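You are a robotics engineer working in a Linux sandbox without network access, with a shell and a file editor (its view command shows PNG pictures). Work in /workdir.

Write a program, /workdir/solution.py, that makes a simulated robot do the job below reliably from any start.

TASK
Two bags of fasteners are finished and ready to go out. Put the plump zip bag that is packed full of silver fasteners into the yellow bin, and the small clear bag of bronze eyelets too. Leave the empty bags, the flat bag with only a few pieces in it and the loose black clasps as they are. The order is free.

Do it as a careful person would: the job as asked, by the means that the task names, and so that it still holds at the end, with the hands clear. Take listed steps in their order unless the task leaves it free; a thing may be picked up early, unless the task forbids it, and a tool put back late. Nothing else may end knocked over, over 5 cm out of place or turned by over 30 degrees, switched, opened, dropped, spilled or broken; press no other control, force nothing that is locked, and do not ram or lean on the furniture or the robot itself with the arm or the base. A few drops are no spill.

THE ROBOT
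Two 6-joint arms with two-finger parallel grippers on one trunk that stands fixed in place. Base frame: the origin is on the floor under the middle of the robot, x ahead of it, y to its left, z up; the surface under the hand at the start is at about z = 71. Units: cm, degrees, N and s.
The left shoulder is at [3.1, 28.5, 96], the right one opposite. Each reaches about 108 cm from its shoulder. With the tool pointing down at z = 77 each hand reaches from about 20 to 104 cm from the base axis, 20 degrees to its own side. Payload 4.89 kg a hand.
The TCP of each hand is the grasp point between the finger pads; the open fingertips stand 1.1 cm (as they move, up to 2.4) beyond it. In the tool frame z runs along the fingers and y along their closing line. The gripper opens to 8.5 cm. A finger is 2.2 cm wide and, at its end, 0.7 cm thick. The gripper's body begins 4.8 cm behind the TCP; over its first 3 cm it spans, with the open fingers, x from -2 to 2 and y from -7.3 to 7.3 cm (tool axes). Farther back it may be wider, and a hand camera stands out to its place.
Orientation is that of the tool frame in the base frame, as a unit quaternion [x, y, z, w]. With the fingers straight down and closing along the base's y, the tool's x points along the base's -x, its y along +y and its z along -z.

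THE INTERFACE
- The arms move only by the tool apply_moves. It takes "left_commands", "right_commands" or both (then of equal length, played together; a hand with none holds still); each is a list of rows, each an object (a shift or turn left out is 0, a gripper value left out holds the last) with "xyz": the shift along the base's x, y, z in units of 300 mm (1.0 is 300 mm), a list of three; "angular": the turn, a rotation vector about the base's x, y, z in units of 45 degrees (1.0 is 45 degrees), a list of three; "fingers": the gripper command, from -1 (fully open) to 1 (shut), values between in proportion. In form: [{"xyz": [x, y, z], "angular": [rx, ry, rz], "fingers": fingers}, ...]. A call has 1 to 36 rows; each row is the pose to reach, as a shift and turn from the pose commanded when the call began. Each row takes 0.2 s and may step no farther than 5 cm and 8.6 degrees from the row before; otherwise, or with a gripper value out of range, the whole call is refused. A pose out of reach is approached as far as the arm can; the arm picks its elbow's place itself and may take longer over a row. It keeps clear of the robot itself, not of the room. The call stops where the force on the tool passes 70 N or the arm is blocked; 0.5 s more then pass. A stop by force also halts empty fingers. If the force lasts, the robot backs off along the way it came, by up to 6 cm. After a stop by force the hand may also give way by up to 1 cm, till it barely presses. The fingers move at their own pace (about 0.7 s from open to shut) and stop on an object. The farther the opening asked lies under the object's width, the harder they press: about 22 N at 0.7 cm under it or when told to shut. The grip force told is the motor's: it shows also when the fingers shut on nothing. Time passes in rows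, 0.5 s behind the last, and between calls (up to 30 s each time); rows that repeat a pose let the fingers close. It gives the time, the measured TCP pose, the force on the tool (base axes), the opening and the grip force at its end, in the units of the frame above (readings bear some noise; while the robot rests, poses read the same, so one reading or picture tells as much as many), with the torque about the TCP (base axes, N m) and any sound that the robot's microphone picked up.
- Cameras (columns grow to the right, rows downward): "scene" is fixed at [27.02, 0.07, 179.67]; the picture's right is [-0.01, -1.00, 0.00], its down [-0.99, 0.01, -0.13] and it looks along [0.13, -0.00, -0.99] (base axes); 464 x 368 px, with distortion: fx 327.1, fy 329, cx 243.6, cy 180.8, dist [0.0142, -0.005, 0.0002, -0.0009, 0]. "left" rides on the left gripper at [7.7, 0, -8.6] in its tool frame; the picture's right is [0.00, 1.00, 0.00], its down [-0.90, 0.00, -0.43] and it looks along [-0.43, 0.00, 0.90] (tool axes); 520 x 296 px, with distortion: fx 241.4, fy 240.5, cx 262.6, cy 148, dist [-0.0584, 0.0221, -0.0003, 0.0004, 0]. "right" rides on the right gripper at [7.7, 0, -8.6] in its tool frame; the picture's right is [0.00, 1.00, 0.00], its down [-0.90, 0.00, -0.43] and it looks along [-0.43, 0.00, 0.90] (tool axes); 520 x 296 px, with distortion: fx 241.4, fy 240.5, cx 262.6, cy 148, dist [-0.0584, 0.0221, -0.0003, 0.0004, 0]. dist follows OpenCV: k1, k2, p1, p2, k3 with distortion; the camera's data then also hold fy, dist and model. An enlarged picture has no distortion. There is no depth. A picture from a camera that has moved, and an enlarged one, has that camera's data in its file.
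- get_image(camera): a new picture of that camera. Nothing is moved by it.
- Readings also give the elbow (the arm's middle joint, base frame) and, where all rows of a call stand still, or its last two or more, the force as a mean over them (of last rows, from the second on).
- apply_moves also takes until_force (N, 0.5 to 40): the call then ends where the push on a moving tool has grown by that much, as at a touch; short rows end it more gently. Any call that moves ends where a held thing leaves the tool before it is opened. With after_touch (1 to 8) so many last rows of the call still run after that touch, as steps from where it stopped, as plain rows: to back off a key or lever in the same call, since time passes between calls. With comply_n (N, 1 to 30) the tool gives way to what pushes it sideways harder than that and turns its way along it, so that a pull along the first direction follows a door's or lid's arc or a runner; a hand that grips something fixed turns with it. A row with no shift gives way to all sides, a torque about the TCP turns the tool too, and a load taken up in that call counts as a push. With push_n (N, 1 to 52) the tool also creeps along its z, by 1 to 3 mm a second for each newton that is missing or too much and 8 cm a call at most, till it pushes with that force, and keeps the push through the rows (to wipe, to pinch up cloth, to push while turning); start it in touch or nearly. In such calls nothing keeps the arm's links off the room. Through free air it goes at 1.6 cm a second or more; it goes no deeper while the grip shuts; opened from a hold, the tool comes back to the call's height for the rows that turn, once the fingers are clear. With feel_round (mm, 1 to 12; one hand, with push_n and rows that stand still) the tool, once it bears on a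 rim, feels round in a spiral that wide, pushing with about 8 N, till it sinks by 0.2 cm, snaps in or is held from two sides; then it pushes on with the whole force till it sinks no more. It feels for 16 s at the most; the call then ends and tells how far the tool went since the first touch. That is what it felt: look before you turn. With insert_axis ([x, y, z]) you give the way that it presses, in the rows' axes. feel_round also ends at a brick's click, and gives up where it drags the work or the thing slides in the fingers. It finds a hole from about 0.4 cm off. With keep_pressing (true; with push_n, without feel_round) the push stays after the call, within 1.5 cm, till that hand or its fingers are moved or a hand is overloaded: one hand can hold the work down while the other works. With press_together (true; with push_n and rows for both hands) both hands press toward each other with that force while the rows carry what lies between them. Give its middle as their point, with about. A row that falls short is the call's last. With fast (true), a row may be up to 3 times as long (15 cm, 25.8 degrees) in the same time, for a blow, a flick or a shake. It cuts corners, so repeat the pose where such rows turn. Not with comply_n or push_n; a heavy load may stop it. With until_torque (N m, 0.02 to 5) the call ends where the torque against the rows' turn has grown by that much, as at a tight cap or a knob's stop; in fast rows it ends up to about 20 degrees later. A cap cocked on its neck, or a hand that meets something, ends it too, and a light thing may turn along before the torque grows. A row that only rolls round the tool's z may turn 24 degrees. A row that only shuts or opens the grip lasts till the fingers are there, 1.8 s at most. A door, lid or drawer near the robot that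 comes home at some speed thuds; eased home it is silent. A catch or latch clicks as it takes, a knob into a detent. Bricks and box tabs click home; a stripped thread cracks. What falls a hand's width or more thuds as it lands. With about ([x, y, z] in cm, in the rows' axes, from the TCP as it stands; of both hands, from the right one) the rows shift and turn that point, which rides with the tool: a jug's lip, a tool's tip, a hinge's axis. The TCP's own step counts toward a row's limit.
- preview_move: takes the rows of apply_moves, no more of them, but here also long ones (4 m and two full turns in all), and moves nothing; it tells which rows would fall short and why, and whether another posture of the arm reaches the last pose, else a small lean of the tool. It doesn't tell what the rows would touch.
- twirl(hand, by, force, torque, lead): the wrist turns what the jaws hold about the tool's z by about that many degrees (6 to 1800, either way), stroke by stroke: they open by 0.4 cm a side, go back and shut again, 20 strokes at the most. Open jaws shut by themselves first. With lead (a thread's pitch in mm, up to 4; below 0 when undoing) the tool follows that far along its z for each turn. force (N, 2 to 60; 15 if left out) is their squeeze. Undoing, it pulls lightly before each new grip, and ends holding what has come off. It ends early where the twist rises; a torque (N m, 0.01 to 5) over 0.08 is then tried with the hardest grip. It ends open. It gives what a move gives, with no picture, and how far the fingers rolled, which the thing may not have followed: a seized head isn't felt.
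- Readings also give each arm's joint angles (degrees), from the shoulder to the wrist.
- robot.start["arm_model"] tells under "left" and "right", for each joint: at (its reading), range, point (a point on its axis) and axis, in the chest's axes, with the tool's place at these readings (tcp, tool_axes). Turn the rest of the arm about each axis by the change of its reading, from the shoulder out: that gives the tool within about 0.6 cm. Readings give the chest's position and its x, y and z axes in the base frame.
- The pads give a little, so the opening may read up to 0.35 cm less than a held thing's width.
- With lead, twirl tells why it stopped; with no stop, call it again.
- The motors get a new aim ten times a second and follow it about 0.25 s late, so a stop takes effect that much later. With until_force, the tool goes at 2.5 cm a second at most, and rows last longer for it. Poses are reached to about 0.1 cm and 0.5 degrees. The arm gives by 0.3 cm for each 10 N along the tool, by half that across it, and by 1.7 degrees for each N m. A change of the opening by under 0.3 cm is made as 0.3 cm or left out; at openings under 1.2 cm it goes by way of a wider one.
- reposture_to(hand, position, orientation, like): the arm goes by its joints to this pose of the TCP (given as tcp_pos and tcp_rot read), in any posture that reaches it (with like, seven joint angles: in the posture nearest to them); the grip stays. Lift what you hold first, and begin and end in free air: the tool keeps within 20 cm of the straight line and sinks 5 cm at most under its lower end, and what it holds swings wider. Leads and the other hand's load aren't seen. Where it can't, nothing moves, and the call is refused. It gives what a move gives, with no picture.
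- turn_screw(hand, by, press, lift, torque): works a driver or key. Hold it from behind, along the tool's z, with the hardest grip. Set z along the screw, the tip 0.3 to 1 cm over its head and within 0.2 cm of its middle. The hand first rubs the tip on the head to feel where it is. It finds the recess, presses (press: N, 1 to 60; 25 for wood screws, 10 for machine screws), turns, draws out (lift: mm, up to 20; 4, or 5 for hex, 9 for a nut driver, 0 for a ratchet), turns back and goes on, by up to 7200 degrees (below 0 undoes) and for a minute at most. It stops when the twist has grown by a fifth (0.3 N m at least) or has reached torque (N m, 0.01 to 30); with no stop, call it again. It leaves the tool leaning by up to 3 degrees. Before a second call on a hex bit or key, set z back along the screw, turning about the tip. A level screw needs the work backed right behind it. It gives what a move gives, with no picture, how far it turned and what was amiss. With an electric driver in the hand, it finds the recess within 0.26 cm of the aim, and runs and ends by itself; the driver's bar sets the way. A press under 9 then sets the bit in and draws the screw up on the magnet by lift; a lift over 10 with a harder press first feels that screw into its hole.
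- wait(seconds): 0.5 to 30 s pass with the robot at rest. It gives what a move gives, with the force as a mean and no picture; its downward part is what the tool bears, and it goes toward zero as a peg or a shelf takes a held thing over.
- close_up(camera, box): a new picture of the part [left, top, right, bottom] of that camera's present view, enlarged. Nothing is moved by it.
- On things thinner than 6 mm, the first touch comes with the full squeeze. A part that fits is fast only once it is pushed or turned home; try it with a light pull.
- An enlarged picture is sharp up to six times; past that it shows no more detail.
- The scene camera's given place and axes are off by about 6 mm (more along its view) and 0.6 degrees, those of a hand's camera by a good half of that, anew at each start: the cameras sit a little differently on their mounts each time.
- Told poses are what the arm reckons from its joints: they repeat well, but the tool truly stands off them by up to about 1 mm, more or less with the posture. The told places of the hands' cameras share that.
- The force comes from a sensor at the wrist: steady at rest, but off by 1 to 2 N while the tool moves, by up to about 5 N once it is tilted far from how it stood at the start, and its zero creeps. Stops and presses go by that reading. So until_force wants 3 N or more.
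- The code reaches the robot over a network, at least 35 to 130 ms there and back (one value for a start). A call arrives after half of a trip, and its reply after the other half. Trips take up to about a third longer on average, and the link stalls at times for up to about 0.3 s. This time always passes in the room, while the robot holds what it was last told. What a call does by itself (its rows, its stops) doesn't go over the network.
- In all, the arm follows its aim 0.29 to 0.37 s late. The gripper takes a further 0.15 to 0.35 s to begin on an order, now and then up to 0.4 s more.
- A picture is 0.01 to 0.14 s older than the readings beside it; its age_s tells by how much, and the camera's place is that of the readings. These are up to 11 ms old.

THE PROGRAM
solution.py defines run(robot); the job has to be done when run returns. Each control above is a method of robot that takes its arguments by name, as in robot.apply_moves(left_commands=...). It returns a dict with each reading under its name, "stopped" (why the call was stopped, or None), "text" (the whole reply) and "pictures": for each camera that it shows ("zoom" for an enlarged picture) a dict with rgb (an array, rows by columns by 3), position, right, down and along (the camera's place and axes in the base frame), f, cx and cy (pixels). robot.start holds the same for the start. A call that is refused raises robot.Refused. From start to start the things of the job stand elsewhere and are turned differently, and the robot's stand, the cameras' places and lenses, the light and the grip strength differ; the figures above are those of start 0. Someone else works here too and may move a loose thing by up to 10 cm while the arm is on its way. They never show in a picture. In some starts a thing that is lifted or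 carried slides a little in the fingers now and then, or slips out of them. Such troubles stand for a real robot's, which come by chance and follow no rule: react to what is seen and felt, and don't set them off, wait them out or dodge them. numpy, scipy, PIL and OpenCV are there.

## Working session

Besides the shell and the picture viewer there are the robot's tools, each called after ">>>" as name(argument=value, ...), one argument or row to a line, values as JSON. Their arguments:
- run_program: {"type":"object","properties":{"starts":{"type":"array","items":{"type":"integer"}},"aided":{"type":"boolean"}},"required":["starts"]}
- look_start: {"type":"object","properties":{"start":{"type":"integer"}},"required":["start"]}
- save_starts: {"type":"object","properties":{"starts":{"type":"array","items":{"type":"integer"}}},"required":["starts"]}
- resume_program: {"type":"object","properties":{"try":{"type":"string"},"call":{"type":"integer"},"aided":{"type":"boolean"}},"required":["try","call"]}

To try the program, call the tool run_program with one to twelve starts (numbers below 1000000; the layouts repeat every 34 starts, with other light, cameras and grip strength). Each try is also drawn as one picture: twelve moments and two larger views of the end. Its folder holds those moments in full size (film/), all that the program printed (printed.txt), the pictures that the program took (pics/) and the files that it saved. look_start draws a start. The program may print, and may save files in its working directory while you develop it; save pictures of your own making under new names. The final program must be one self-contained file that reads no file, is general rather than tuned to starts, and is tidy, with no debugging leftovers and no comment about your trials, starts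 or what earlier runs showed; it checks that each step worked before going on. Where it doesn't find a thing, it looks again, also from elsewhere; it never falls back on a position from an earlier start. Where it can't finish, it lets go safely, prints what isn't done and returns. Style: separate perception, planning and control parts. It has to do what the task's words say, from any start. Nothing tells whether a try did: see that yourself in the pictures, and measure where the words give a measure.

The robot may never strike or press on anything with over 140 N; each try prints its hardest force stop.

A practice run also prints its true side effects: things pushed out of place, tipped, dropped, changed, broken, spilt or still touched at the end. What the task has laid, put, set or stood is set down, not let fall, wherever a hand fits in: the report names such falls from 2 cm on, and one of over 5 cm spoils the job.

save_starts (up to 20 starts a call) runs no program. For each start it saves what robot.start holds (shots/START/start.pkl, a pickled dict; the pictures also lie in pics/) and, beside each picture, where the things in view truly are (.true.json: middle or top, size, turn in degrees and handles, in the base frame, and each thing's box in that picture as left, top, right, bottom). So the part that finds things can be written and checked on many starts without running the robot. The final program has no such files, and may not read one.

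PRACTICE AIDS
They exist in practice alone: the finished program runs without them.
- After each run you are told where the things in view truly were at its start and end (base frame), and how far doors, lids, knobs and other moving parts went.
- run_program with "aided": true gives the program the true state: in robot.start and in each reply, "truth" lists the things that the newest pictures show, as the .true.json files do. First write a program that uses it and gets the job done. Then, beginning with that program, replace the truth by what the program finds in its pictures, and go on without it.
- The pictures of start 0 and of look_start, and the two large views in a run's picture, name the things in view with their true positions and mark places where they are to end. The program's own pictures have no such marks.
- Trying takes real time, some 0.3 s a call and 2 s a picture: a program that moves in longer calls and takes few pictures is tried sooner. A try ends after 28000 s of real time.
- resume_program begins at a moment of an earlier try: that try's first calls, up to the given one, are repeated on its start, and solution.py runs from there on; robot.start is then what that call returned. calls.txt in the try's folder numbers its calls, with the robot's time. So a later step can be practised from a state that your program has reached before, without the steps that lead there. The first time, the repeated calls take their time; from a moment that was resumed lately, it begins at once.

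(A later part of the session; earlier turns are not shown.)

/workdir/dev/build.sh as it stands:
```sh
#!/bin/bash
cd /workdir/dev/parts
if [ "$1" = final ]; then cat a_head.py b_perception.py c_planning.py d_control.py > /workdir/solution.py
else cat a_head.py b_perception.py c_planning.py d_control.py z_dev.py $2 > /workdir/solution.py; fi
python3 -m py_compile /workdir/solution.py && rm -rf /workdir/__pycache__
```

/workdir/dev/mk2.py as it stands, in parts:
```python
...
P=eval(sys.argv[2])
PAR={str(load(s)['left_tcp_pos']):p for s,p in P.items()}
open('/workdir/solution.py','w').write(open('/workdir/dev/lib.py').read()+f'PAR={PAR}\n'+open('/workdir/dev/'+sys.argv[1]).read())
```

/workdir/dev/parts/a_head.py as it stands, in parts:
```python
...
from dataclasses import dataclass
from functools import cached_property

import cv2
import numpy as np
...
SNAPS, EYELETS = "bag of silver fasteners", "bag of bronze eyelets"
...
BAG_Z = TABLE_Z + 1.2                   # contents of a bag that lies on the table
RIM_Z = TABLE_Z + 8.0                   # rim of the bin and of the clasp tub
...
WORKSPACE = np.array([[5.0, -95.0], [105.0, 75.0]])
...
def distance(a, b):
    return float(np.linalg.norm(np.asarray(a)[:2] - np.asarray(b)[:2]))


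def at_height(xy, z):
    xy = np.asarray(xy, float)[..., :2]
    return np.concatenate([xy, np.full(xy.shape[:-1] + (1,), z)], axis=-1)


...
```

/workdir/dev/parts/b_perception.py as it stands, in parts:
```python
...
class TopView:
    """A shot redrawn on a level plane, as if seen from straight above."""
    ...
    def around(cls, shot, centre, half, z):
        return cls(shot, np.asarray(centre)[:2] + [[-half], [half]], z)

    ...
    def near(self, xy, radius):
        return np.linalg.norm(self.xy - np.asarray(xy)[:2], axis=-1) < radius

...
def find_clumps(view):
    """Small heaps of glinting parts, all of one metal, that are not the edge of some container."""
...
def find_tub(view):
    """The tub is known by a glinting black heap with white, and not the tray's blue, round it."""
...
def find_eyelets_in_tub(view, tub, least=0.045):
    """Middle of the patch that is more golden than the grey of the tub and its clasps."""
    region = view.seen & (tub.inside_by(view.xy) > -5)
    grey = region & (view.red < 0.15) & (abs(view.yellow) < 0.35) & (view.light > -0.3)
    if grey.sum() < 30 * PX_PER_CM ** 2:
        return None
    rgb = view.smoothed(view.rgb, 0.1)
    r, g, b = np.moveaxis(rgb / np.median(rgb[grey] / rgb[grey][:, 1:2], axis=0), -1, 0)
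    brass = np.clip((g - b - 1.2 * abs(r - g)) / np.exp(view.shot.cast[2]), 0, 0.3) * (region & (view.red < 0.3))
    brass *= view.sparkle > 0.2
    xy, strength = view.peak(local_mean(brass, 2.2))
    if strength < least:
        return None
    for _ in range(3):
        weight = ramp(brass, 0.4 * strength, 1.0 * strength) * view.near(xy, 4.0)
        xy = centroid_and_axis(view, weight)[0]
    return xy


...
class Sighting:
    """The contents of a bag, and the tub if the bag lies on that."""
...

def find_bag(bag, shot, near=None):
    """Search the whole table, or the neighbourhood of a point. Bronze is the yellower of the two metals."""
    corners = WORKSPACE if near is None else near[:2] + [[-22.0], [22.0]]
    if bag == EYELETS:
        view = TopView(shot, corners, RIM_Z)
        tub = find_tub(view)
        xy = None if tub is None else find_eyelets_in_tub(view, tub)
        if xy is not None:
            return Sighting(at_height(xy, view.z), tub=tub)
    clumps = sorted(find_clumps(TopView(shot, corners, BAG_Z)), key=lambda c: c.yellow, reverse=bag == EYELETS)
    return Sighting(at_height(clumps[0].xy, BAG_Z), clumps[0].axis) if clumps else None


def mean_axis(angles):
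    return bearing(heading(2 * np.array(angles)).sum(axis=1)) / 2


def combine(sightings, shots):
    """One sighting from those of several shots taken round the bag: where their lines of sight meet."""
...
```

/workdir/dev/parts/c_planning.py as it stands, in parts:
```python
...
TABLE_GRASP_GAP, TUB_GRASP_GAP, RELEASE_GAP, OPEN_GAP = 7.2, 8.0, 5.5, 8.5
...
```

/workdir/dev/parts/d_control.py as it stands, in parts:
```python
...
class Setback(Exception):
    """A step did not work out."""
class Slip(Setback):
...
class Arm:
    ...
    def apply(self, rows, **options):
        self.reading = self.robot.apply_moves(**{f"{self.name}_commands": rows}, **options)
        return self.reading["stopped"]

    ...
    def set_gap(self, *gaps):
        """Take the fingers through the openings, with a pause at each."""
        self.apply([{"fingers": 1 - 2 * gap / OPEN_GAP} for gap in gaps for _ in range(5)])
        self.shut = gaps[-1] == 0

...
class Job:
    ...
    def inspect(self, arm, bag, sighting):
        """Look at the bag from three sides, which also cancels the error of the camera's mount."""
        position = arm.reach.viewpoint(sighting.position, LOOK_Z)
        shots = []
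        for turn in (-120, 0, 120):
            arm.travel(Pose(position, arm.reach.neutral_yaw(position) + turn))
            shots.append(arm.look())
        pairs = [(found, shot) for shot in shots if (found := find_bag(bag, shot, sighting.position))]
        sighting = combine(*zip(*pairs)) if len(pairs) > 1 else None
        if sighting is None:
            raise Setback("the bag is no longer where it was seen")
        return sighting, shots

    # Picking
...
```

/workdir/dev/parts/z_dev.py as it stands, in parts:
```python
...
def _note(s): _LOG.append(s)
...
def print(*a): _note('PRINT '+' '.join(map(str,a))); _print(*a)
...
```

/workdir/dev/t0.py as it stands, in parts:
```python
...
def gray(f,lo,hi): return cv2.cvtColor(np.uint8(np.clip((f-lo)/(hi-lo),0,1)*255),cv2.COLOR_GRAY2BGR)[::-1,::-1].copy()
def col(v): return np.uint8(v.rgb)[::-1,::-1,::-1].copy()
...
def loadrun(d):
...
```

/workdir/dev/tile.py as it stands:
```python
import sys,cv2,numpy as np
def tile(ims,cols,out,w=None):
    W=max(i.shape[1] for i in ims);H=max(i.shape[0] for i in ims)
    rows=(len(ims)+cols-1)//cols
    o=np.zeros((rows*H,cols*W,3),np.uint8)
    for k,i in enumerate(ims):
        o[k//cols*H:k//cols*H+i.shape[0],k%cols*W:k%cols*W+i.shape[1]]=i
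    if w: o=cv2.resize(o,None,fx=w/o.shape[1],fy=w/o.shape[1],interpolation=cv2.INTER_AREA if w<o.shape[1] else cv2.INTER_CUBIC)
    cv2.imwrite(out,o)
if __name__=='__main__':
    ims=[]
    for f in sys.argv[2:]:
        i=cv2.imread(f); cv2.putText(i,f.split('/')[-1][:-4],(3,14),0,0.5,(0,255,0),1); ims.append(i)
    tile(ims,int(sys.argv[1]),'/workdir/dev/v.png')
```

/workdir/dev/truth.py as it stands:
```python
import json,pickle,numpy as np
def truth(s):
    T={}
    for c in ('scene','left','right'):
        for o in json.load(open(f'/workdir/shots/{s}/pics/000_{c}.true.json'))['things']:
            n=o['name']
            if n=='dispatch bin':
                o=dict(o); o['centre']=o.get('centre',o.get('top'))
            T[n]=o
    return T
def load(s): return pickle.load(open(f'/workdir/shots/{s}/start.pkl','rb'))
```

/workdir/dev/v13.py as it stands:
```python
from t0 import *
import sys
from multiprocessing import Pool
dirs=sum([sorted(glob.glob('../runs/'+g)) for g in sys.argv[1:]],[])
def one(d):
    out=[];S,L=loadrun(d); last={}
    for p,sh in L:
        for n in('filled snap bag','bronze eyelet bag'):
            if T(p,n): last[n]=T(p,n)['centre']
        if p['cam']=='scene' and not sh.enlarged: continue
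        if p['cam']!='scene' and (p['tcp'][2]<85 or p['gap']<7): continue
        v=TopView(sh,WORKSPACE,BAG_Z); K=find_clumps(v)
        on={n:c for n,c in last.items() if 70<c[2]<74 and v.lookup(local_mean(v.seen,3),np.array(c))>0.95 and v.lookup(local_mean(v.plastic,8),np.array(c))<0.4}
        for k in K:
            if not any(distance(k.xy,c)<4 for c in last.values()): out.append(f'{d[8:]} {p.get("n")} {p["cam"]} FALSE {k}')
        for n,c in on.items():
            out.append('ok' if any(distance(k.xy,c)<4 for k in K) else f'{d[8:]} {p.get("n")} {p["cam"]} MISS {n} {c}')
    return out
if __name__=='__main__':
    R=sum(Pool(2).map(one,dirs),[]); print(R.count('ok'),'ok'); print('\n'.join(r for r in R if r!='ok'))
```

```bash
cd /workdir/runs; for s in 104 122; do grep -m1 -B9 -A8 "PRINT" 016_start$s/log.txt | cut -c1-200; echo; done; for s in 104 122; do sed -n 22,36p 017_start$s/log.txt | cut -c1-160; done
```

```text
   find_bag -> Sighting([60.9, 22.2, 72.2] 162.63 None)
   combine -> Sighting([61.0, 22.2, 72.5] -19.88 None)
   plan_table_grasp -> Pose([61.0, 22.2, 73.5] 40.22 0.00)
22 t40 r [62.0, 21.9, 97.1] F[0.2, 0.1, -0.4] g7.24 
23 t44 r [61.1, 22.4, 88.5] F[-0.2, -0.4, -0.2] g7.24 
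24 t44 r [61.0, 22.2, 85.5] F[-0.1, -0.6, 0.4] g7.24 
25 t50 r [61.1, 22.4, 73.6] F[0.2, -0.3, 0.7] g7.24  <snap [57.5, 27.1, 71.7] >
26 pic right
   glint_near -> None
PRINT Setback: the bag is not between the fingers
27 t52 r [61.0, 22.2, 88.5] F[-0.1, -0.4, -0.9] g7.21 
28 t58 r [67.1, -66.7, 95.5] F[0.6, 0.3, -0.3] g7.24 
29 t62 r [6.0, -90.0, 104.3] F[0.4, -0.3, 0.1] g7.24 
30 pic scene
   find_bag -> Sighting([57.8, 27.7, 72.2] 164.65 None)
   find_bin -> Box([20.8, 26.8] 116.10 0.57)
40 t67 r [5.9, -90.1, 104.3] F[0.2, -0.3, 0.0] g8.52 
41 t73 r [68.3, -64.3, 101.5] F[-0.3, -0.5, -0.1] g8.52 

   find_bag -> Sighting([56.6, 21.9, 72.2] 177.05 None)
   combine -> Sighting([56.7, 21.8, 73.1] -2.07 None)
   plan_table_grasp -> Pose([56.7, 21.8, 73.5] -3.04 0.00)
22 t37 r [56.0, 21.4, 97.0] F[-0.5, 1.3, -1.0] g7.25 
23 t43 r [56.8, 21.9, 88.5] F[0.4, 0.9, 0.8] g7.25 
24 t44 r [56.7, 21.8, 85.5] F[-0.5, 1.7, 0.2] g7.25 
25 t49 r [56.8, 21.9, 73.5] F[0.4, 0.9, -0.3] g7.25  <snap [63.1, 26.0, 71.9] -99.0>
26 pic right
   glint_near -> None
PRINT Setback: the bag is not between the fingers
27 t51 r [56.8, 21.7, 88.5] F[0.1, 0.2, 0.3] g7.22 
28 t57 r [65.1, -66.4, 95.7] F[0.7, 1.5, -0.3] g7.25 
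29 t61 r [5.9, -90.2, 104.2] F[0.5, 1.2, 0.2] g7.25 
30 pic scene
   find_bag -> Sighting([61.6, 26.1, 72.2] 166.59 None)
   find_bin -> Box([21.1, 28.6] 135.50 0.45)
40 t65 r [6.0, -90.1, 104.2] F[0.1, 1.0, 0.2] g8.51 
41 t71 r [68.7, -64.3, 101.4] F[-0.3, 1.1, 0.3] g8.51 

24 t45 r [61.0, 22.3, 85.6] F[0.1, -0.3, 0.0] g7.24 
25 t50 r [61.1, 22.4, 74.0] F[0.1, -0.4, -0.2] g7.21 
26 t51 r [61.1, 22.2, 73.5] F[0.0, -0.1, 0.3] g7.24 
27 pic right
   glint_near -> [60.5, 22.2]
28 t55 r [61.0, 22.2, 73.8] F[-0.9, -0.5, 4.6] g0.36  <snap [61.4, 22.1, 71.8] >
29 t56 r [61.0, 22.1, 77.6] F[-0.2, -0.3, -0.7] g0.36  <snap [61.4, 22.0, 75.4] >
30 t58 r [60.9, 21.9, 88.5] F[0.0, -0.6, -1.0] g0.36  <snap [61.3, 21.8, 86.3] >
   plan_releases -> [Pose([23.8, 24.4, 88.5] 25.90 0.00) Pose([23.3, 24.4, 88.5] -4.10 0.00)]
   plan_route -> [53.0, 22.0]
32 t60 r [53.0, 22.1, 88.5] F[0.4, -0.5, -0.6] g0.32  <snap [53.3, 21.9, 86.3] >
33 t63 r [23.8, 24.4, 88.3] F[0.4, 0.2, -0.9] g0.36  <snap [23.9, 24.1, 85.9] >
34 pic right
   find_bin -> Box([20.6, 26.5] 118.40 0.33)
   plan_releases -> [Pose([24.1, 24.0, 88.5] 28.40 0.00) Pose([23.1, 24.0, 88.5] -1.60 0.00)]
24 t44 r [56.7, 21.9, 85.6] F[0.4, 0.7, -0.5] g7.25 
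25 t50 r [56.7, 21.9, 74.0] F[-0.3, 1.2, -0.5] g7.25 
26 t51 r [56.7, 21.8, 73.6] F[0.1, 1.4, 0.5] g7.25 
27 pic right
   glint_near -> [56.2, 21.8]
28 t54 r [56.7, 21.8, 73.6] F[-0.1, 0.6, 0.8] g0.41 
29 t55 r [56.7, 21.8, 77.6] F[0.2, 0.9, -0.9] g0.44  <snap [57.4, 21.5, 75.8] >
30 t57 r [56.6, 21.5, 88.5] F[0.1, 1.3, -0.2] g0.44  <snap [57.3, 21.2, 86.8] >
   plan_releases -> [Pose([23.9, 26.7, 88.5] 0.50 0.00) Pose([23.9, 25.7, 88.5] -44.50 0.00)]
   plan_route -> [35.0, 22.0]
32 t60 r [35.1, 22.0, 88.4] F[0.2, 0.7, 0.2] g0.44  <snap [35.8, 21.7, 86.7] >
33 t62 r [23.9, 26.7, 88.4] F[-0.2, 0.3, -0.6] g0.44  <snap [24.6, 26.4, 86.7] >
34 pic right
   find_bin -> Box([22.1, 29.0] 134.10 0.35)
   plan_releases -> [Pose([24.1, 26.5, 88.5] -0.90 0.00) Pose([24.6, 27.5, 88.5] 44.10 0.00)]
```

View /workdir/runs/017_start104/film.png

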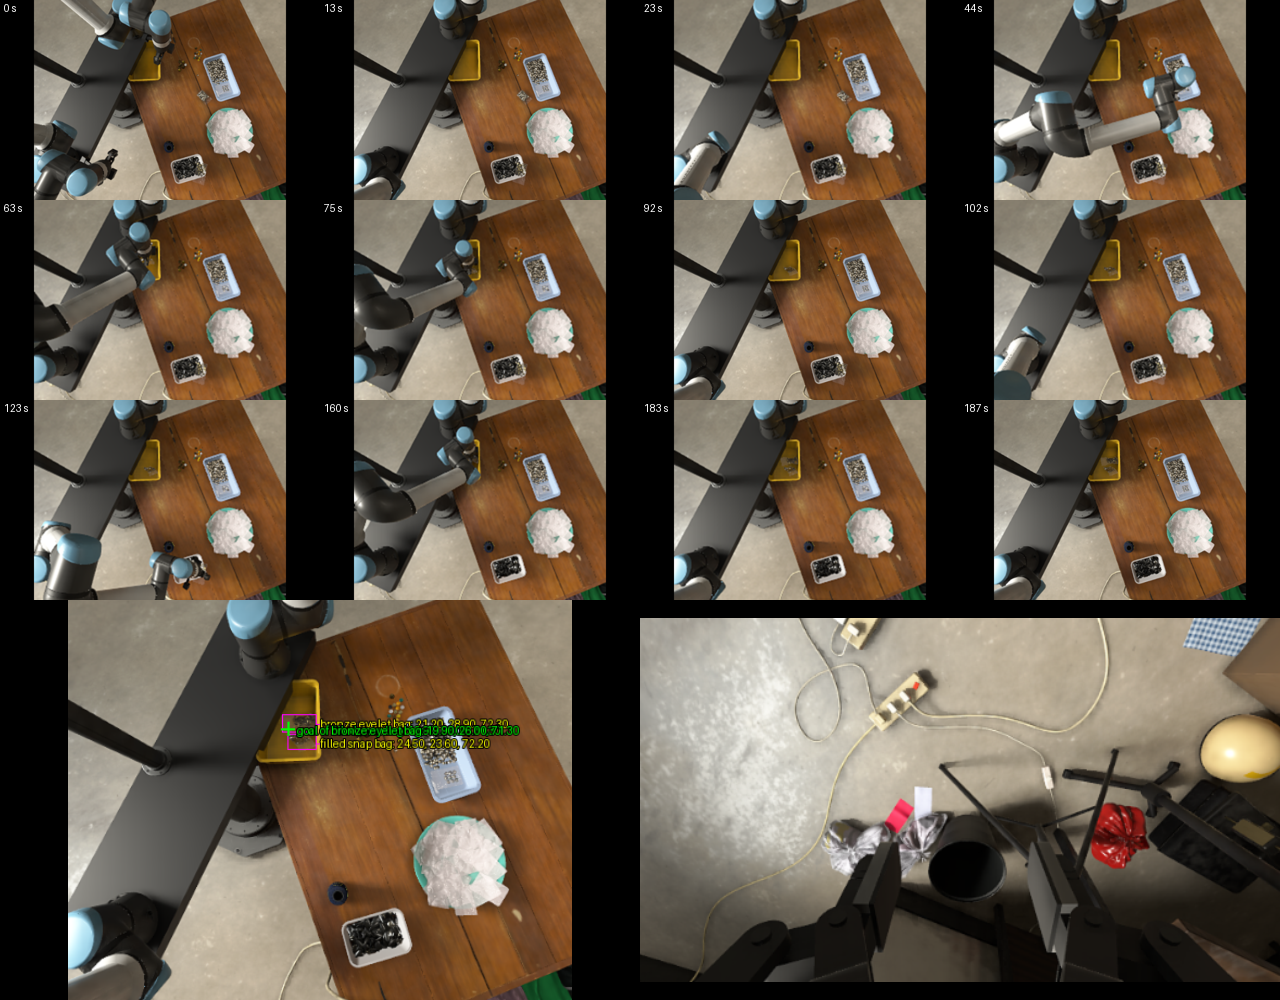

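>>> run_program(
  starts=[170,173,174,176,178,181,182,184,185,186,189,191],
  aided=true,
)

```text
start 170: the program ran to its end; ended at 235 s after 127 calls; force stops 0; side effects: none; picture: runs/018_start170/film.png
truly, at the start (base frame, cm): filled snap bag middle [41.0, -3.8, 71.9], turned -19.0 degrees; dispatch bin top [30.6, 22.9, 71.4], turned -37.0 degrees; bronze eyelet bag middle [74.6, -18.8, 79.6], turned -170.0 degrees; clasp tub middle [68.0, -19.6, 75.0], turned 130.0 degrees; snap stud middle [70.6, 31.3, 71.6], turned 55.0 degrees; part-filled zip bag middle [70.8, 31.5, 71.6]; snap socket middle [71.7, 30.5, 71.6], turned 15.0 degrees; snap tray middle [66.2, 36.5, 73.5], turned 132.0 degrees; snap socket middle [70.1, 32.6, 71.6], turned 95.0 degrees; snap socket middle [71.7, 32.1, 71.6], turned -65.0 degrees; snap stud middle [72.7, 31.3, 71.6], turned -105.0 degrees; snap stud middle [71.2, 33.4, 71.6], turned -25.0 degrees; snap stud middle [72.7, 32.9, 71.6], turned 175.0 degrees; navy thread cone middle [54.0, -13.8, 76.6], turned 135.0 degrees; snap socket middle [73.8, 32.1, 71.6], turned 135.0 degrees; snap socket middle [72.3, 34.1, 71.6], turned -145.0 degrees
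truly, at the end (base frame, cm): filled snap bag middle [28.3, 21.5, 72.3]; dispatch bin top [30.6, 22.9, 71.4], turned -37.0 degrees; bronze eyelet bag middle [32.5, 24.4, 72.4]
Setback: the bag is not between the fingers
The bag of silver fasteners is in the bin.
The bag of bronze eyelets is in the bin.

start 173: the program ran to its end; ended at 237 s after 129 calls; force stops 0; side effects: none; picture: runs/018_start173/film.png
truly, at the start (base frame, cm): filled snap bag middle [64.7, 19.7, 71.9], turned 62.0 degrees; dispatch bin top [32.2, 15.6, 71.4], turned -112.0 degrees; bronze eyelet bag middle [74.6, -18.8, 79.6], turned -170.0 degrees; navy thread cone middle [54.0, -13.8, 76.6], turned 135.0 degrees; stray snap socket middle [52.9, 33.1, 71.2], turned 135.0 degrees; small button middle [49.5, 42.5, 71.2], turned -101.0 degrees; snap tray middle [66.2, 36.5, 73.5], turned 132.0 degrees; small button middle [49.4, 44.0, 71.2], turned -70.0 degrees; small button middle [48.1, 43.3, 71.2], turned -132.0 degrees; small button middle [46.7, 42.8, 71.2], turned 135.0 degrees; small button middle [49.5, 45.5, 71.2], turned 85.0 degrees; small button middle [48.0, 44.9, 71.2], turned -39.0 degrees; small button middle [46.6, 44.5, 71.2], turned 166.0 degrees; pearl-faced button middle [43.2, 36.2, 71.3], turned -105.0 degrees; small button middle [48.2, 46.4, 71.2], turned 23.0 degrees; small button middle [49.4, 47.3, 71.2], turned 147.0 degrees
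truly, at the end (base frame, cm): filled snap bag middle [34.3, 15.5, 72.3]; dispatch bin top [32.2, 15.6, 71.4], turned -112.0 degrees; bronze eyelet bag middle [29.0, 16.7, 72.8]
Setback: the fingers closed on more than the bag
The bag of silver fasteners is in the bin.
The bag of bronze eyelets is in the bin.

start 174: the program ran to its end; ended at 180 s after 100 calls; force stops 0; side effects: none; picture: runs/018_start174/film.png
truly, at the start (base frame, cm): filled snap bag middle [46.8, 22.4, 71.9], turned 58.0 degrees; dispatch bin top [31.0, 8.8, 71.4], turned -101.0 degrees; bronze eyelet bag middle [67.5, -18.8, 79.6], turned -170.0 degrees; navy thread cone middle [46.9, -13.8, 76.6], turned 135.0 degrees; snap tray middle [59.1, 36.5, 73.5], turned 132.0 degrees; snap socket middle [63.1, 32.6, 71.6], turned 95.0 degrees; snap stud middle [63.5, 31.3, 71.6], turned 55.0 degrees; part-filled zip bag middle [63.8, 31.5, 71.6]; snap stud middle [64.1, 33.4, 71.6], turned -25.0 degrees; snap socket middle [64.6, 30.5, 71.6], turned 15.0 degrees; snap socket middle [64.6, 32.1, 71.6], turned -65.0 degrees; snap stud middle [65.7, 31.3, 71.6], turned -105.0 degrees; snap socket middle [65.2, 34.1, 71.6], turned -145.0 degrees; snap stud middle [65.6, 32.9, 71.6], turned 175.0 degrees; snap socket middle [66.7, 32.1, 71.6], turned 135.0 degrees; stray snap socket middle [45.8, 33.1, 71.2], turned 135.0 degrees
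truly, at the end (base frame, cm): filled snap bag middle [33.3, 8.6, 72.4]; dispatch bin top [31.0, 8.8, 71.4], turned -101.0 degrees; bronze eyelet bag middle [27.1, 8.8, 72.4]
The bag of silver fasteners is in the bin.
The bag of bronze eyelets is in the bin.

start 176: the program ran to its end; ended at 172 s after 106 calls; force stops 0; side effects: none; picture: runs/018_start176/film.png
truly, at the start (base frame, cm): filled snap bag middle [49.5, 29.3, 71.9], turned 49.0 degrees; dispatch bin top [39.5, 13.2, 71.4], turned -132.0 degrees; bronze eyelet bag middle [71.1, -15.2, 79.6], turned -170.0 degrees; navy thread cone middle [50.5, -10.2, 76.6], turned 135.0 degrees; snap tray middle [62.7, 40.0, 73.5], turned 132.0 degrees; clasp tub middle [64.5, -16.0, 75.0], turned 130.0 degrees; snap socket middle [66.6, 36.1, 71.6], turned 95.0 degrees; snap stud middle [67.0, 34.9, 71.6], turned 55.0 degrees; part-filled zip bag middle [67.3, 35.0, 71.6]; snap socket middle [68.2, 34.1, 71.6], turned 15.0 degrees; snap stud middle [67.7, 36.9, 71.6], turned -25.0 degrees; snap socket middle [68.1, 35.6, 71.6], turned -65.0 degrees; snap stud middle [69.2, 34.9, 71.6], turned -105.0 degrees; snap stud middle [69.2, 36.4, 71.6], turned 175.0 degrees; snap socket middle [68.7, 37.7, 71.6], turned -145.0 degrees; snap socket middle [70.3, 35.6, 71.6], turned 135.0 degrees
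truly, at the end (base frame, cm): filled snap bag middle [35.4, 15.6, 72.3]; dispatch bin top [39.5, 13.2, 71.4], turned -132.0 degrees; bronze eyelet bag middle [43.1, 10.6, 72.4]
The bag of silver fasteners is in the bin.
The bag of bronze eyelets is in the bin.

start 178: the program ran to its end; ended at 182 s after 102 calls; force stops 0; side effects: none; picture: runs/018_start178/film.png
truly, at the start (base frame, cm): filled snap bag middle [49.7, -2.0, 71.9], turned -130.0 degrees; dispatch bin top [31.4, 23.4, 71.4], turned -128.0 degrees; bronze eyelet bag middle [74.6, -18.8, 79.6], turned -170.0 degrees; clasp tub middle [68.0, -19.6, 75.0], turned 130.0 degrees; navy thread cone middle [54.0, -13.8, 76.6], turned 135.0 degrees; snap tray middle [66.2, 36.5, 73.5], turned 132.0 degrees; snap stud middle [71.2, 33.4, 71.6], turned -25.0 degrees; snap socket middle [72.3, 34.1, 71.6], turned -145.0 degrees; snap socket middle [71.7, 32.1, 71.6], turned -65.0 degrees; snap stud middle [72.7, 32.9, 71.6], turned 175.0 degrees; snap socket middle [70.1, 32.6, 71.6], turned 95.0 degrees; part-filled zip bag middle [70.8, 31.5, 71.6]; snap stud middle [70.6, 31.3, 71.6], turned 55.0 degrees; snap stud middle [72.7, 31.3, 71.6], turned -105.0 degrees; snap socket middle [73.8, 32.1, 71.6], turned 135.0 degrees; snap socket middle [71.7, 30.5, 71.6], turned 15.0 degrees
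truly, at the end (base frame, cm): filled snap bag middle [34.9, 21.4, 72.5]; dispatch bin top [31.4, 23.4, 71.4], turned -128.0 degrees; bronze eyelet bag middle [28.9, 24.2, 72.6]
The bag of silver fasteners is in the bin.
The bag of bronze eyelets is in the bin.

start 181: the program ran to its end; ended at 213 s after 127 calls; force stops 0; side effects: none; picture: runs/018_start181/film.png
truly, at the start (base frame, cm): filled snap bag middle [52.6, -2.8, 71.9], turned 114.0 degrees; dispatch bin top [31.5, 23.8, 71.4], turned -146.0 degrees; bronze eyelet bag middle [78.1, -15.2, 79.6], turned -170.0 degrees; navy thread cone middle [57.5, -10.2, 76.6], turned 135.0 degrees; clasp tub middle [71.6, -16.0, 75.0], turned 130.0 degrees; bright brass button middle [44.7, 35.0, 71.3], turned -165.0 degrees; stray snap socket middle [56.4, 36.6, 71.2], turned 135.0 degrees; dished antique brass button middle [46.1, 37.7, 71.3], turned 155.0 degrees; flat antique brass button middle [43.9, 36.7, 71.3], turned 135.0 degrees; dispatch bin middle [31.5, 23.8, 75.0], turned -146.0 degrees; dark-faced brass button middle [44.2, 38.6, 71.3], turned -145.0 degrees; pearl-faced button middle [46.8, 39.7, 71.3], turned -105.0 degrees; bright brass button middle [44.8, 40.8, 71.3], turned -125.0 degrees; flat antique brass button middle [42.6, 40.1, 71.3], turned 175.0 degrees; small button middle [53.0, 46.1, 71.2], turned -101.0 degrees; small button middle [50.2, 46.4, 71.2], turned 135.0 degrees
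truly, at the end (base frame, cm): filled snap bag middle [32.6, 21.0, 72.4]; dispatch bin top [31.5, 23.8, 71.4], turned -146.0 degrees; bronze eyelet bag middle [29.5, 26.3, 72.6]
Setback: the bag is not between the fingers
The bag of silver fasteners is in the bin.
The bag of bronze eyelets is in the bin.

start 182: the program ran to its end; ended at 167 s after 99 calls; force stops 0; side effects: none; picture: runs/018_start182/film.png
truly, at the start (base frame, cm): filled snap bag middle [63.8, -8.3, 71.9], turned 111.0 degrees; dispatch bin top [53.8, 12.9, 71.4], turned 131.0 degrees; bronze eyelet bag middle [78.1, -22.3, 79.6], turned -170.0 degrees; snap tray middle [69.7, 33.0, 73.5], turned 132.0 degrees; snap socket middle [73.7, 29.1, 71.6], turned 95.0 degrees; snap stud middle [74.1, 27.8, 71.6], turned 55.0 degrees; part-filled zip bag middle [74.4, 28.0, 71.6]; snap stud middle [74.7, 29.8, 71.6], turned -25.0 degrees; snap socket middle [75.2, 28.5, 71.6], turned -65.0 degrees; snap socket middle [75.2, 27.0, 71.6], turned 15.0 degrees; snap socket middle [75.8, 30.6, 71.6], turned -145.0 degrees; snap stud middle [76.2, 29.4, 71.6], turned 175.0 degrees; snap stud middle [76.3, 27.8, 71.6], turned -105.0 degrees; stray snap socket middle [56.4, 29.5, 71.2], turned 135.0 degrees; snap socket middle [77.3, 28.6, 71.6], turned 135.0 degrees; dispatch bin middle [53.8, 12.9, 75.0], turned 131.0 degrees
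truly, at the end (base frame, cm): filled snap bag middle [50.6, 10.1, 72.4]; dispatch bin top [53.8, 12.9, 71.4], turned 131.0 degrees; bronze eyelet bag middle [57.9, 14.0, 72.4]
The bag of silver fasteners is in the bin.
The bag of bronze eyelets is in the bin.

start 184: the program ran to its end; ended at 225 s after 129 calls; force stops 0; side effects: none; picture: runs/018_start184/film.png
truly, at the start (base frame, cm): filled snap bag middle [58.5, 23.5, 71.9], turned 114.0 degrees; dispatch bin top [28.8, 19.9, 71.4], turned 178.0 degrees; bronze eyelet bag middle [78.1, -15.2, 79.6], turned -170.0 degrees; navy thread cone middle [57.5, -10.2, 76.6], turned 135.0 degrees; clasp tub middle [71.6, -16.0, 75.0], turned 130.0 degrees; stray snap socket middle [56.4, 36.6, 71.2], turned 135.0 degrees; dished antique brass button middle [46.1, 37.7, 71.3], turned 155.0 degrees; pearl-faced button middle [46.8, 39.7, 71.3], turned -105.0 degrees; bright brass button middle [44.7, 35.0, 71.3], turned -165.0 degrees; flat antique brass button middle [43.9, 36.7, 71.3], turned 135.0 degrees; dark-faced brass button middle [44.2, 38.6, 71.3], turned -145.0 degrees; bright brass button middle [44.8, 40.8, 71.3], turned -125.0 degrees; flat antique brass button middle [42.6, 40.1, 71.3], turned 175.0 degrees; small button middle [53.0, 46.1, 71.2], turned -101.0 degrees; small button middle [50.2, 46.4, 71.2], turned 135.0 degrees; small button middle [51.7, 46.8, 71.2], turned -132.0 degrees
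truly, at the end (base frame, cm): filled snap bag middle [28.6, 21.3, 72.3]; dispatch bin top [28.9, 19.9, 71.4], turned 178.0 degrees; bronze eyelet bag middle [29.1, 14.4, 72.4]
Setback: the bag is not between the fingers
The bag of silver fasteners is in the bin.
The bag of bronze eyelets is in the bin.

start 185: the program ran to its end; ended at 168 s after 99 calls; force stops 0; side effects: none; picture: runs/018_start185/film.png
truly, at the start (base frame, cm): filled snap bag middle [55.2, 4.2, 71.9], turned -145.0 degrees; dispatch bin top [42.1, 15.7, 71.4], turned 129.0 degrees; bronze eyelet bag middle [74.6, -18.8, 79.6], turned -170.0 degrees; navy thread cone middle [54.0, -13.8, 76.6], turned 135.0 degrees; snap socket middle [71.7, 30.5, 71.6], turned 15.0 degrees; snap stud middle [70.6, 31.3, 71.6], turned 55.0 degrees; part-filled zip bag middle [70.8, 31.5, 71.6]; snap stud middle [72.7, 31.3, 71.6], turned -105.0 degrees; snap socket middle [71.7, 32.1, 71.6], turned -65.0 degrees; snap socket middle [70.1, 32.6, 71.6], turned 95.0 degrees; empty zip bag middle [74.0, 12.9, 73.1]; snap socket middle [73.8, 32.1, 71.6], turned 135.0 degrees; snap stud middle [71.2, 33.4, 71.6], turned -25.0 degrees; snap stud middle [72.7, 32.9, 71.6], turned 175.0 degrees; snap tray middle [66.2, 36.5, 73.5], turned 132.0 degrees; snap socket middle [72.3, 34.1, 71.6], turned -145.0 degrees
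truly, at the end (base frame, cm): filled snap bag middle [45.7, 16.6, 72.4]; dispatch bin top [42.1, 15.7, 71.4], turned 129.0 degrees; bronze eyelet bag middle [40.1, 12.6, 72.3]
The bag of silver fasteners is in the bin.
The bag of bronze eyelets is in the bin.

start 186: the program ran to its end; ended at 231 s after 129 calls; force stops 0; side effects: none; picture: runs/018_start186/film.png
truly, at the start (base frame, cm): filled snap bag middle [53.8, 25.5, 71.9], turned -111.0 degrees; dispatch bin top [39.5, 3.7, 71.4], turned 43.0 degrees; bronze eyelet bag middle [78.1, -15.2, 79.6], turned -170.0 degrees; navy thread cone middle [57.5, -10.2, 76.6], turned 135.0 degrees; clasp tub middle [71.6, -16.0, 75.0], turned 130.0 degrees; stray snap socket middle [56.4, 36.6, 71.2], turned 135.0 degrees; snap tray middle [69.7, 40.0, 73.5], turned 132.0 degrees; snap stud middle [74.1, 34.9, 71.6], turned 55.0 degrees; part-filled zip bag middle [74.4, 35.0, 71.6]; snap socket middle [73.7, 36.1, 71.6], turned 95.0 degrees; snap socket middle [75.2, 34.1, 71.6], turned 15.0 degrees; snap socket middle [75.2, 35.6, 71.6], turned -65.0 degrees; snap stud middle [74.7, 36.9, 71.6], turned -25.0 degrees; empty zip bag middle [77.5, 16.5, 73.1]; snap stud middle [76.3, 34.9, 71.6], turned -105.0 degrees; snap stud middle [76.2, 36.4, 71.6], turned 175.0 degrees
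truly, at the end (base frame, cm): filled snap bag middle [38.1, 6.8, 72.4]; dispatch bin top [39.5, 3.7, 71.4], turned 43.0 degrees; bronze eyelet bag middle [40.9, 0.2, 72.3]
Setback: the bag is not between the fingers
The bag of silver fasteners is in the bin.
The bag of bronze eyelets is in the bin.

start 189: the program ran to its end; ended at 178 s after 100 calls; force stops 0; side effects: none; picture: runs/018_start189/film.png
truly, at the start (base frame, cm): filled snap bag middle [50.2, -1.7, 71.9], turned 47.0 degrees; dispatch bin top [32.7, 18.1, 71.4], turned 135.0 degrees; bronze eyelet bag middle [74.6, -18.8, 79.6], turned -170.0 degrees; navy thread cone middle [54.0, -13.8, 76.6], turned 135.0 degrees; clasp tub middle [68.0, -19.6, 75.0], turned 130.0 degrees; snap stud middle [70.6, 31.3, 71.6], turned 55.0 degrees; snap socket middle [71.7, 30.5, 71.6], turned 15.0 degrees; part-filled zip bag middle [70.8, 31.5, 71.6]; empty zip bag middle [74.0, 12.9, 73.1]; snap socket middle [70.1, 32.6, 71.6], turned 95.0 degrees; snap tray middle [66.2, 36.5, 73.5], turned 132.0 degrees; snap socket middle [71.7, 32.1, 71.6], turned -65.0 degrees; snap stud middle [72.7, 31.3, 71.6], turned -105.0 degrees; snap stud middle [71.2, 33.4, 71.6], turned -25.0 degrees; snap stud middle [72.7, 32.9, 71.6], turned 175.0 degrees; snap socket middle [73.8, 32.1, 71.6], turned 135.0 degrees
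truly, at the end (base frame, cm): filled snap bag middle [30.9, 16.5, 72.4]; dispatch bin top [32.7, 18.1, 71.4], turned 135.0 degrees; bronze eyelet bag middle [35.5, 20.3, 72.6]
The bag of silver fasteners is in the bin.
The bag of bronze eyelets is in the bin.

start 191: the program ran to its end; ended at 327 s after 187 calls; force stops 0; side effects: none; picture: runs/018_start191/film.png
truly, at the start (base frame, cm): filled snap bag middle [53.8, 9.9, 71.9], turned 106.0 degrees; dispatch bin top [31.0, 16.8, 71.4], turned 28.0 degrees; bronze eyelet bag middle [71.1, -15.2, 79.6], turned -170.0 degrees; empty zip bag middle [70.5, 16.5, 73.1]; snap socket middle [68.2, 34.1, 71.6], turned 15.0 degrees; snap stud middle [67.0, 34.9, 71.6], turned 55.0 degrees; part-filled zip bag middle [67.3, 35.0, 71.6]; snap socket middle [66.6, 36.1, 71.6], turned 95.0 degrees; empty zip bag middle [69.0, 12.0, 73.0]; snap socket middle [68.1, 35.6, 71.6], turned -65.0 degrees; snap stud middle [69.2, 34.9, 71.6], turned -105.0 degrees; empty zip bag middle [72.9, 17.7, 72.3]; snap stud middle [67.7, 36.9, 71.6], turned -25.0 degrees; empty zip bag middle [72.2, 15.4, 72.3]; snap tray middle [62.7, 40.0, 73.5], turned 132.0 degrees; snap stud middle [69.2, 36.4, 71.6], turned 175.0 degrees
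truly, at the end (base frame, cm): filled snap bag middle [53.8, 9.9, 71.9], turned 106.0 degrees; dispatch bin top [31.0, 16.8, 71.4], turned 28.0 degrees; bronze eyelet bag middle [31.7, 12.9, 72.4]
Setback: the bag is no longer where it was seen
Setback: the bag is no longer where it was seen
Setback: the bag is no longer where it was seen
Setback: the bag is no longer where it was seen
Setback: the bag is no longer where it was seen
Setback: the bag is no longer where it was seen
Setback: the bag is no longer where it was seen
Not done: the bag of silver fasteners is not in the bin.
The bag of bronze eyelets is in the bin.
```

```bash
cd /workdir/runs; sed -n 1,22p 018_start191/log.txt | cut -c1-170; echo; grep -m1 -B10 -A28 "PRINT" 018_start173/log.txt | grep -v " r \[[0-9.]*, -[5-9]" | cut -c1-170; for s in 170 181 184 186; do grep -m1 -B3 "PRINT" 018_start$s/log.txt | head -1| cut -c1-170; done
```

```text
1 t6 r [13.8, -89.9, 105.1] F[0.4, 0.1, 0.1] g8.53  <snap [53.8, 9.9, 71.9] 106.0> <dispatch [31.0, 16.8, 0.0] 28.0> <eyelet [71.1, -15.2, 79.6] -170.0>
2 t8 r [6.0, -90.1, 105.0] F[0.6, -0.2, -0.5] g8.53 
3 t14 l [7.0, 92.2, 103.2] F[-0.2, 0.1, 0.2] g8.53 
4 t16 l [-18.0, 83.6, 105.0] F[0.0, -0.3, -0.2] g8.53 
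5 pic scene
   find_bag -> Sighting([54.6, 10.0, 72.2] -157.95 None)
   find_bin -> Box([30.3, 16.8] 118.10 0.87)
15 t21 r [5.9, -90.0, 105.0] F[0.9, -0.4, -0.2] g8.53 
16 t27 r [68.0, -48.2, 100.1] F[0.8, -0.1, 0.1] g8.53  <clasp [64.5, -16.0, 75.0] 130.0>
17 t31 r [54.5, 10.0, 97.0] F[0.1, -0.9, 0.2] g8.53  <thread [50.5, -10.2, 76.6] 135.0>
18 pic right
19 t35 r [54.6, 10.0, 97.0] F[0.4, 0.5, -0.5] g8.53 
20 pic right
21 t39 r [54.6, 10.0, 97.0] F[1.0, -0.1, -0.2] g8.53 
22 pic right
   find_bag -> Sighting([54.9, 10.7, 72.2] -161.88 None)
   find_bag -> Sighting([70.0, -10.8, 72.2] 160.76 None)
   find_bag -> Sighting([55.3, 9.9, 72.2] -161.11 None)
   combine -> None
PRINT Setback: the bag is no longer where it was seen
23 t45 r [51.2, -76.6, 101.9] F[0.8, 0.1, -0.3] g8.53 
24 t48 r [6.0, -89.9, 105.0] F[0.2, 0.0, 0.2] g8.53 

   combine -> Sighting([65.5, 19.1, 70.7] -16.11 None)
   plan_table_grasp -> Pose([65.5, 19.1, 73.5] 56.65 0.00)
22 t39 r [64.2, 20.0, 97.0] F[0.0, 0.0, -0.6] g7.24 
23 t42 r [65.2, 18.8, 88.5] F[0.0, -0.4, -0.2] g7.24 
24 t43 r [65.5, 19.2, 85.5] F[-0.1, -0.1, -0.2] g7.24 
25 t49 r [65.5, 19.1, 73.5] F[-0.3, -0.4, -0.1] g7.24 
26 pic right
   glint_near -> [65.0, 18.8]
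27 t50 r [65.6, 19.1, 73.6] F[-0.7, -0.3, 1.4] g3.31 w 1 (right hand): the held thing left the tool; the commanded pose is now the measured one
28 t52 r [65.5, 19.1, 73.6] F[-0.2, -0.3, -0.2] g5.53  <snap [65.1, 19.8, 72.0] >
PRINT Setback: the fingers closed on more than the bag
29 t54 r [65.5, 19.2, 88.4] F[-0.4, -0.3, -0.8] g5.53 
32 pic scene
   find_bag -> Sighting([65.0, 21.5, 72.2] 163.83 None)
   find_bin -> Box([31.4, 17.1] 159.00 0.75)
44 t80 r [63.9, 20.3, 97.0] F[-0.5, -0.5, -0.5] g8.52 
45 pic right
46 t84 r [63.9, 20.3, 97.1] F[0.0, 0.0, -0.4] g8.52 
47 pic right
48 t88 r [63.9, 20.3, 97.0] F[-0.4, -0.2, -0.4] g8.52 
49 pic right
   find_bag -> Sighting([65.7, 20.1, 72.2] 80.07 None)
   find_bag -> Sighting([65.4, 19.8, 72.2] -156.24 None)
   find_bag -> Sighting([65.7, 19.5, 72.2] 173.44 None)
   combine -> Sighting([65.7, 19.8, 71.1] 25.10 None)
   plan_table_grasp -> Pose([65.7, 19.8, 73.5] 26.95 0.00)
50 t90 r [63.9, 20.3, 97.0] F[-0.1, -0.1, -0.4] g7.2 
51 t95 r [65.0, 19.1, 88.5] F[-0.4, -0.5, 0.1] g7.2 
52 t96 r [65.7, 19.8, 85.5] F[-0.1, -0.5, 0.0] g7.2 
53 t101 r [65.7, 19.7, 73.6] F[-0.3, -0.4, -0.5] g7.2 
54 pic right
   glint_near -> [65.2, 19.7]
55 t106 r [65.7, 19.7, 73.7] F[-0.1, -0.6, 3.3] g0.33 
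56 t107 r [65.6, 19.7, 77.5] F[-0.1, -0.2, -0.9] g0.33  <snap [65.3, 19.9, 75.7] >
57 t109 r [65.7, 19.7, 88.6] F[-0.3, -0.4, -0.7] g0.33  <snap [65.3, 19.9, 86.7] >
27 t53 r [40.8, -4.7, 73.5] F[0.0, -0.1, 0.2] g7.24  <snap [47.2, -2.9, 71.8] >
27 t49 r [53.5, -2.8, 73.6] F[0.3, 0.1, 0.0] g7.23  <snap [59.0, 3.9, 71.9] 115.0>
26 t52 r [59.4, 23.8, 73.6] F[0.7, -0.5, 0.2] g7.25 
27 t54 r [52.8, 25.9, 73.6] F[-0.3, 0.1, 1.2] g7.24 
```

```bash
cd /workdir/dev; cat > v16.py <<'EOF'
from t0 import *
S,L=loadrun('../runs/018_start191')
ims=[]
for p,sh in L[:4]:
    v=TopView.around(sh,np.array([53.8,9.9]),22,BAG_Z)
    im=col(v); 
    m=np.dstack([v.wood,v.bulky,v.table]).astype(np.uint8)[::-1,::-1]*120
    print(p['n'],np.round(sh.cast,2),find_clumps(v))
    ims+= [im,m.copy(),gray(v.sparkle,0,1)]
S,L=loadrun('../runs/018_start173')
for p,sh in L:
    if p['tag']=='hand' and p['tcp'][2]<83 and p['gap']>7: ims.append(cv2.resize(p['rgb'][:,112:408,::-1],(264,264)))
tile(ims,6,'v.png')
EOF
python3 v16.py
```

```text
5 [0.06 0.09 4.42] [Clump(xy=array([ 66.39519231, -10.99583333]), axis=np.float64(-179.8969583612325), yellow=-0.06211709976196289), Clump(xy=array([54.55910364, 10.01562403]), axis=np.float64(-156.99439703920285), yellow=0.02637004852294922)]
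18 [0.04 0.01 4.29] [Clump(xy=array([54.88174842, 10.71247915]), axis=np.float64(-161.49162085759966), yellow=0.10230588912963867)]
20 [0.06 0.01 4.23] [Clump(xy=array([54.40003227,  9.79351404]), axis=np.float64(-159.77349406024146), yellow=0.11516857147216797), Clump(xy=array([ 70.08835979, -10.90952381]), axis=np.float64(159.8866326791327), yellow=0.00507354736328125)]
22 [0.05 0.04 4.11] [Clump(xy=array([55.31608187,  9.88765432]), axis=np.float64(-161.6891427602698), yellow=0.07936239242553711)]
```

View /workdir/dev/v.png

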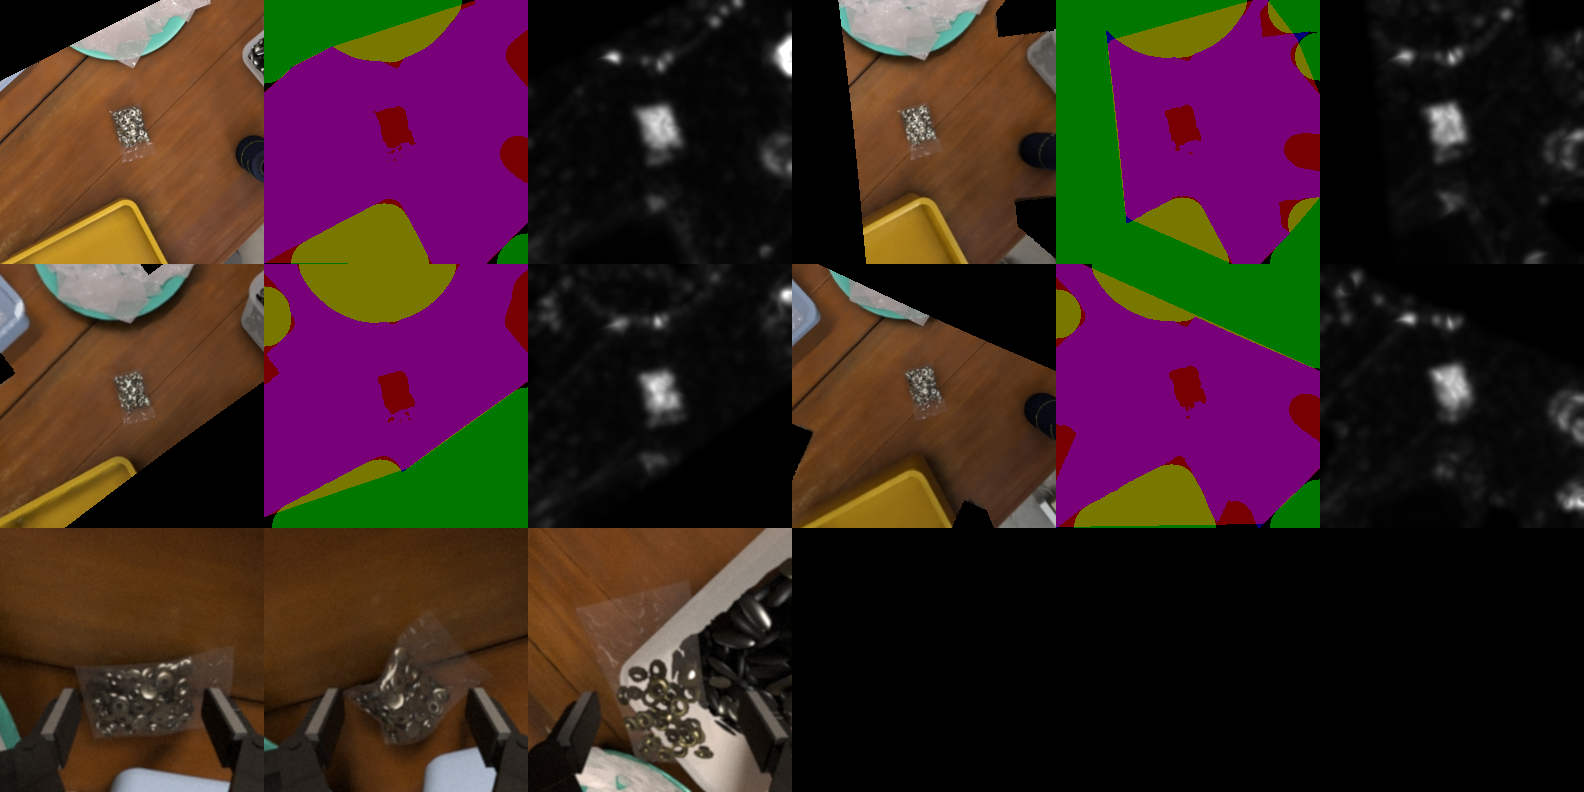

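```bash
cd /workdir/dev/parts; python3 - <<'EOF'
s=open('b_perception.py').read()
a=s.index("def find_bag("); b=s.index("def mean_axis")
s=s[:a]+'''def find_bag(bag, shot, near=None):
    """Search the whole table, or the neighbourhood of a point. Bronze is the yellower of the two metals."""
    corners = WORKSPACE if near is None else near[:2] + [[-30.0], [30.0]]
    if bag == EYELETS:
        view = TopView(shot, corners, RIM_Z)
        tub = find_tub(view)
        xy = None if tub is None else find_eyelets_in_tub(view, tub)
        if xy is not None:
            return Sighting(at_height(xy, view.z), tub=tub)
    clumps = find_clumps(TopView(shot, corners, BAG_Z))
    if near is None:
        clump = (max if bag == EYELETS else min)(clumps, key=lambda c: c.yellow, default=None)
    else:
        clump = min((c for c in clumps if distance(c.xy, near) < 14), key=lambda c: distance(c.xy, near), default=None)
    return None if clump is None else Sighting(at_height(clump.xy, BAG_Z), clump.axis)


'''+s[b:]
open('b_perception.py','w').write(s)
s=open('d_control.py').read()
s=s.replace('''        self.apply([{"fingers": 1 - 2 * gap / OPEN_GAP} for gap in gaps for _ in range(5)])
''','''        for _ in range(3):
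            if not self.apply([{"fingers": 1 - 2 * gap / OPEN_GAP} for gap in gaps for _ in range(5)]):
                break
            gaps = [gap for gap in gaps[:-1] if gap < self.gap] + [gaps[-1]]
''')
s=s.replace('''        sighting = combine(*zip(*pairs)) if len(pairs) > 1 else None
        if sighting is None:
            raise Setback("the bag is no longer where it was seen")
        return sighting, shots
''','''        for count in (3, 2):
            for chosen in combinations(pairs[::-1], count):
                if agreed := combine(*zip(*chosen)):
                    return agreed, shots
        raise Setback("the bag is no longer where it was seen")
''')
open('d_control.py','w').write(s)
s=open('a_head.py').read()
s=s.replace("from functools import cached_property\n","from functools import cached_property\nfrom itertools import combinations\n")
open('a_head.py','w').write(s)
EOF
cat > y_slip.py <<'EOF'

# ---- dev only: drop on purpose
_SL=SLIPCFG
_move=Arm.move
_cnt={'grips':0,'moves':0,'was':False,'done':False}
def _mv(self,goal,*a,**k):
    if self.holding and not _cnt['was']: _cnt['grips']+=1; _cnt['moves']=0
    _cnt['was']=self.holding
    r=_move(self,goal,*a,**k)
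    if self.holding:
        _cnt['moves']+=1
        cfg=_SL.get(str(self.robot.start['left_tcp_pos']))
        if cfg and not _cnt['done'] and (_cnt['grips'],_cnt['moves'])==cfg:
            _cnt['done']=True; _note('INJECTED DROP')
            self.apply([{'fingers':0.5}]*5); self.apply([{'fingers':1}]*5); _cnt['was']=False
            raise Slip()
    return r
Arm.move=_mv
EOF
cat > ../slipbuild.py <<'EOF'
from truth import *
import sys,os
P=eval(sys.argv[1])
cfg={str(load(s%34)['left_tcp_pos']):p for s,p in P.items()}
open('parts/y_tmp.py','w').write(open('parts/y_slip.py').read().replace('SLIPCFG',repr(cfg)))
os.system('/workdir/dev/build.sh dev y_tmp.py'); print(cfg)
EOF
cd ..; python3 slipbuild.py "{21:(2,1),22:(2,2),23:(2,1),24:(2,3),25:(1,3),26:(2,4)}"; (timeout 570 python3 v13.py '017_*' '018_start1[78]*' | grep -v MISS)
```

```text
{'[63.46, 31.76, 98.99]': (2, 1), '[58.37, 27.72, 102.24]': (2, 2), '[59.11, 14.13, 102.01]': (2, 1), '[68.04, 25.15, 103.04]': (2, 3), '[63.6, 25.82, 101.02]': (1, 3), '[63.64, 18.02, 97.25]': (2, 4)}
96 ok
```

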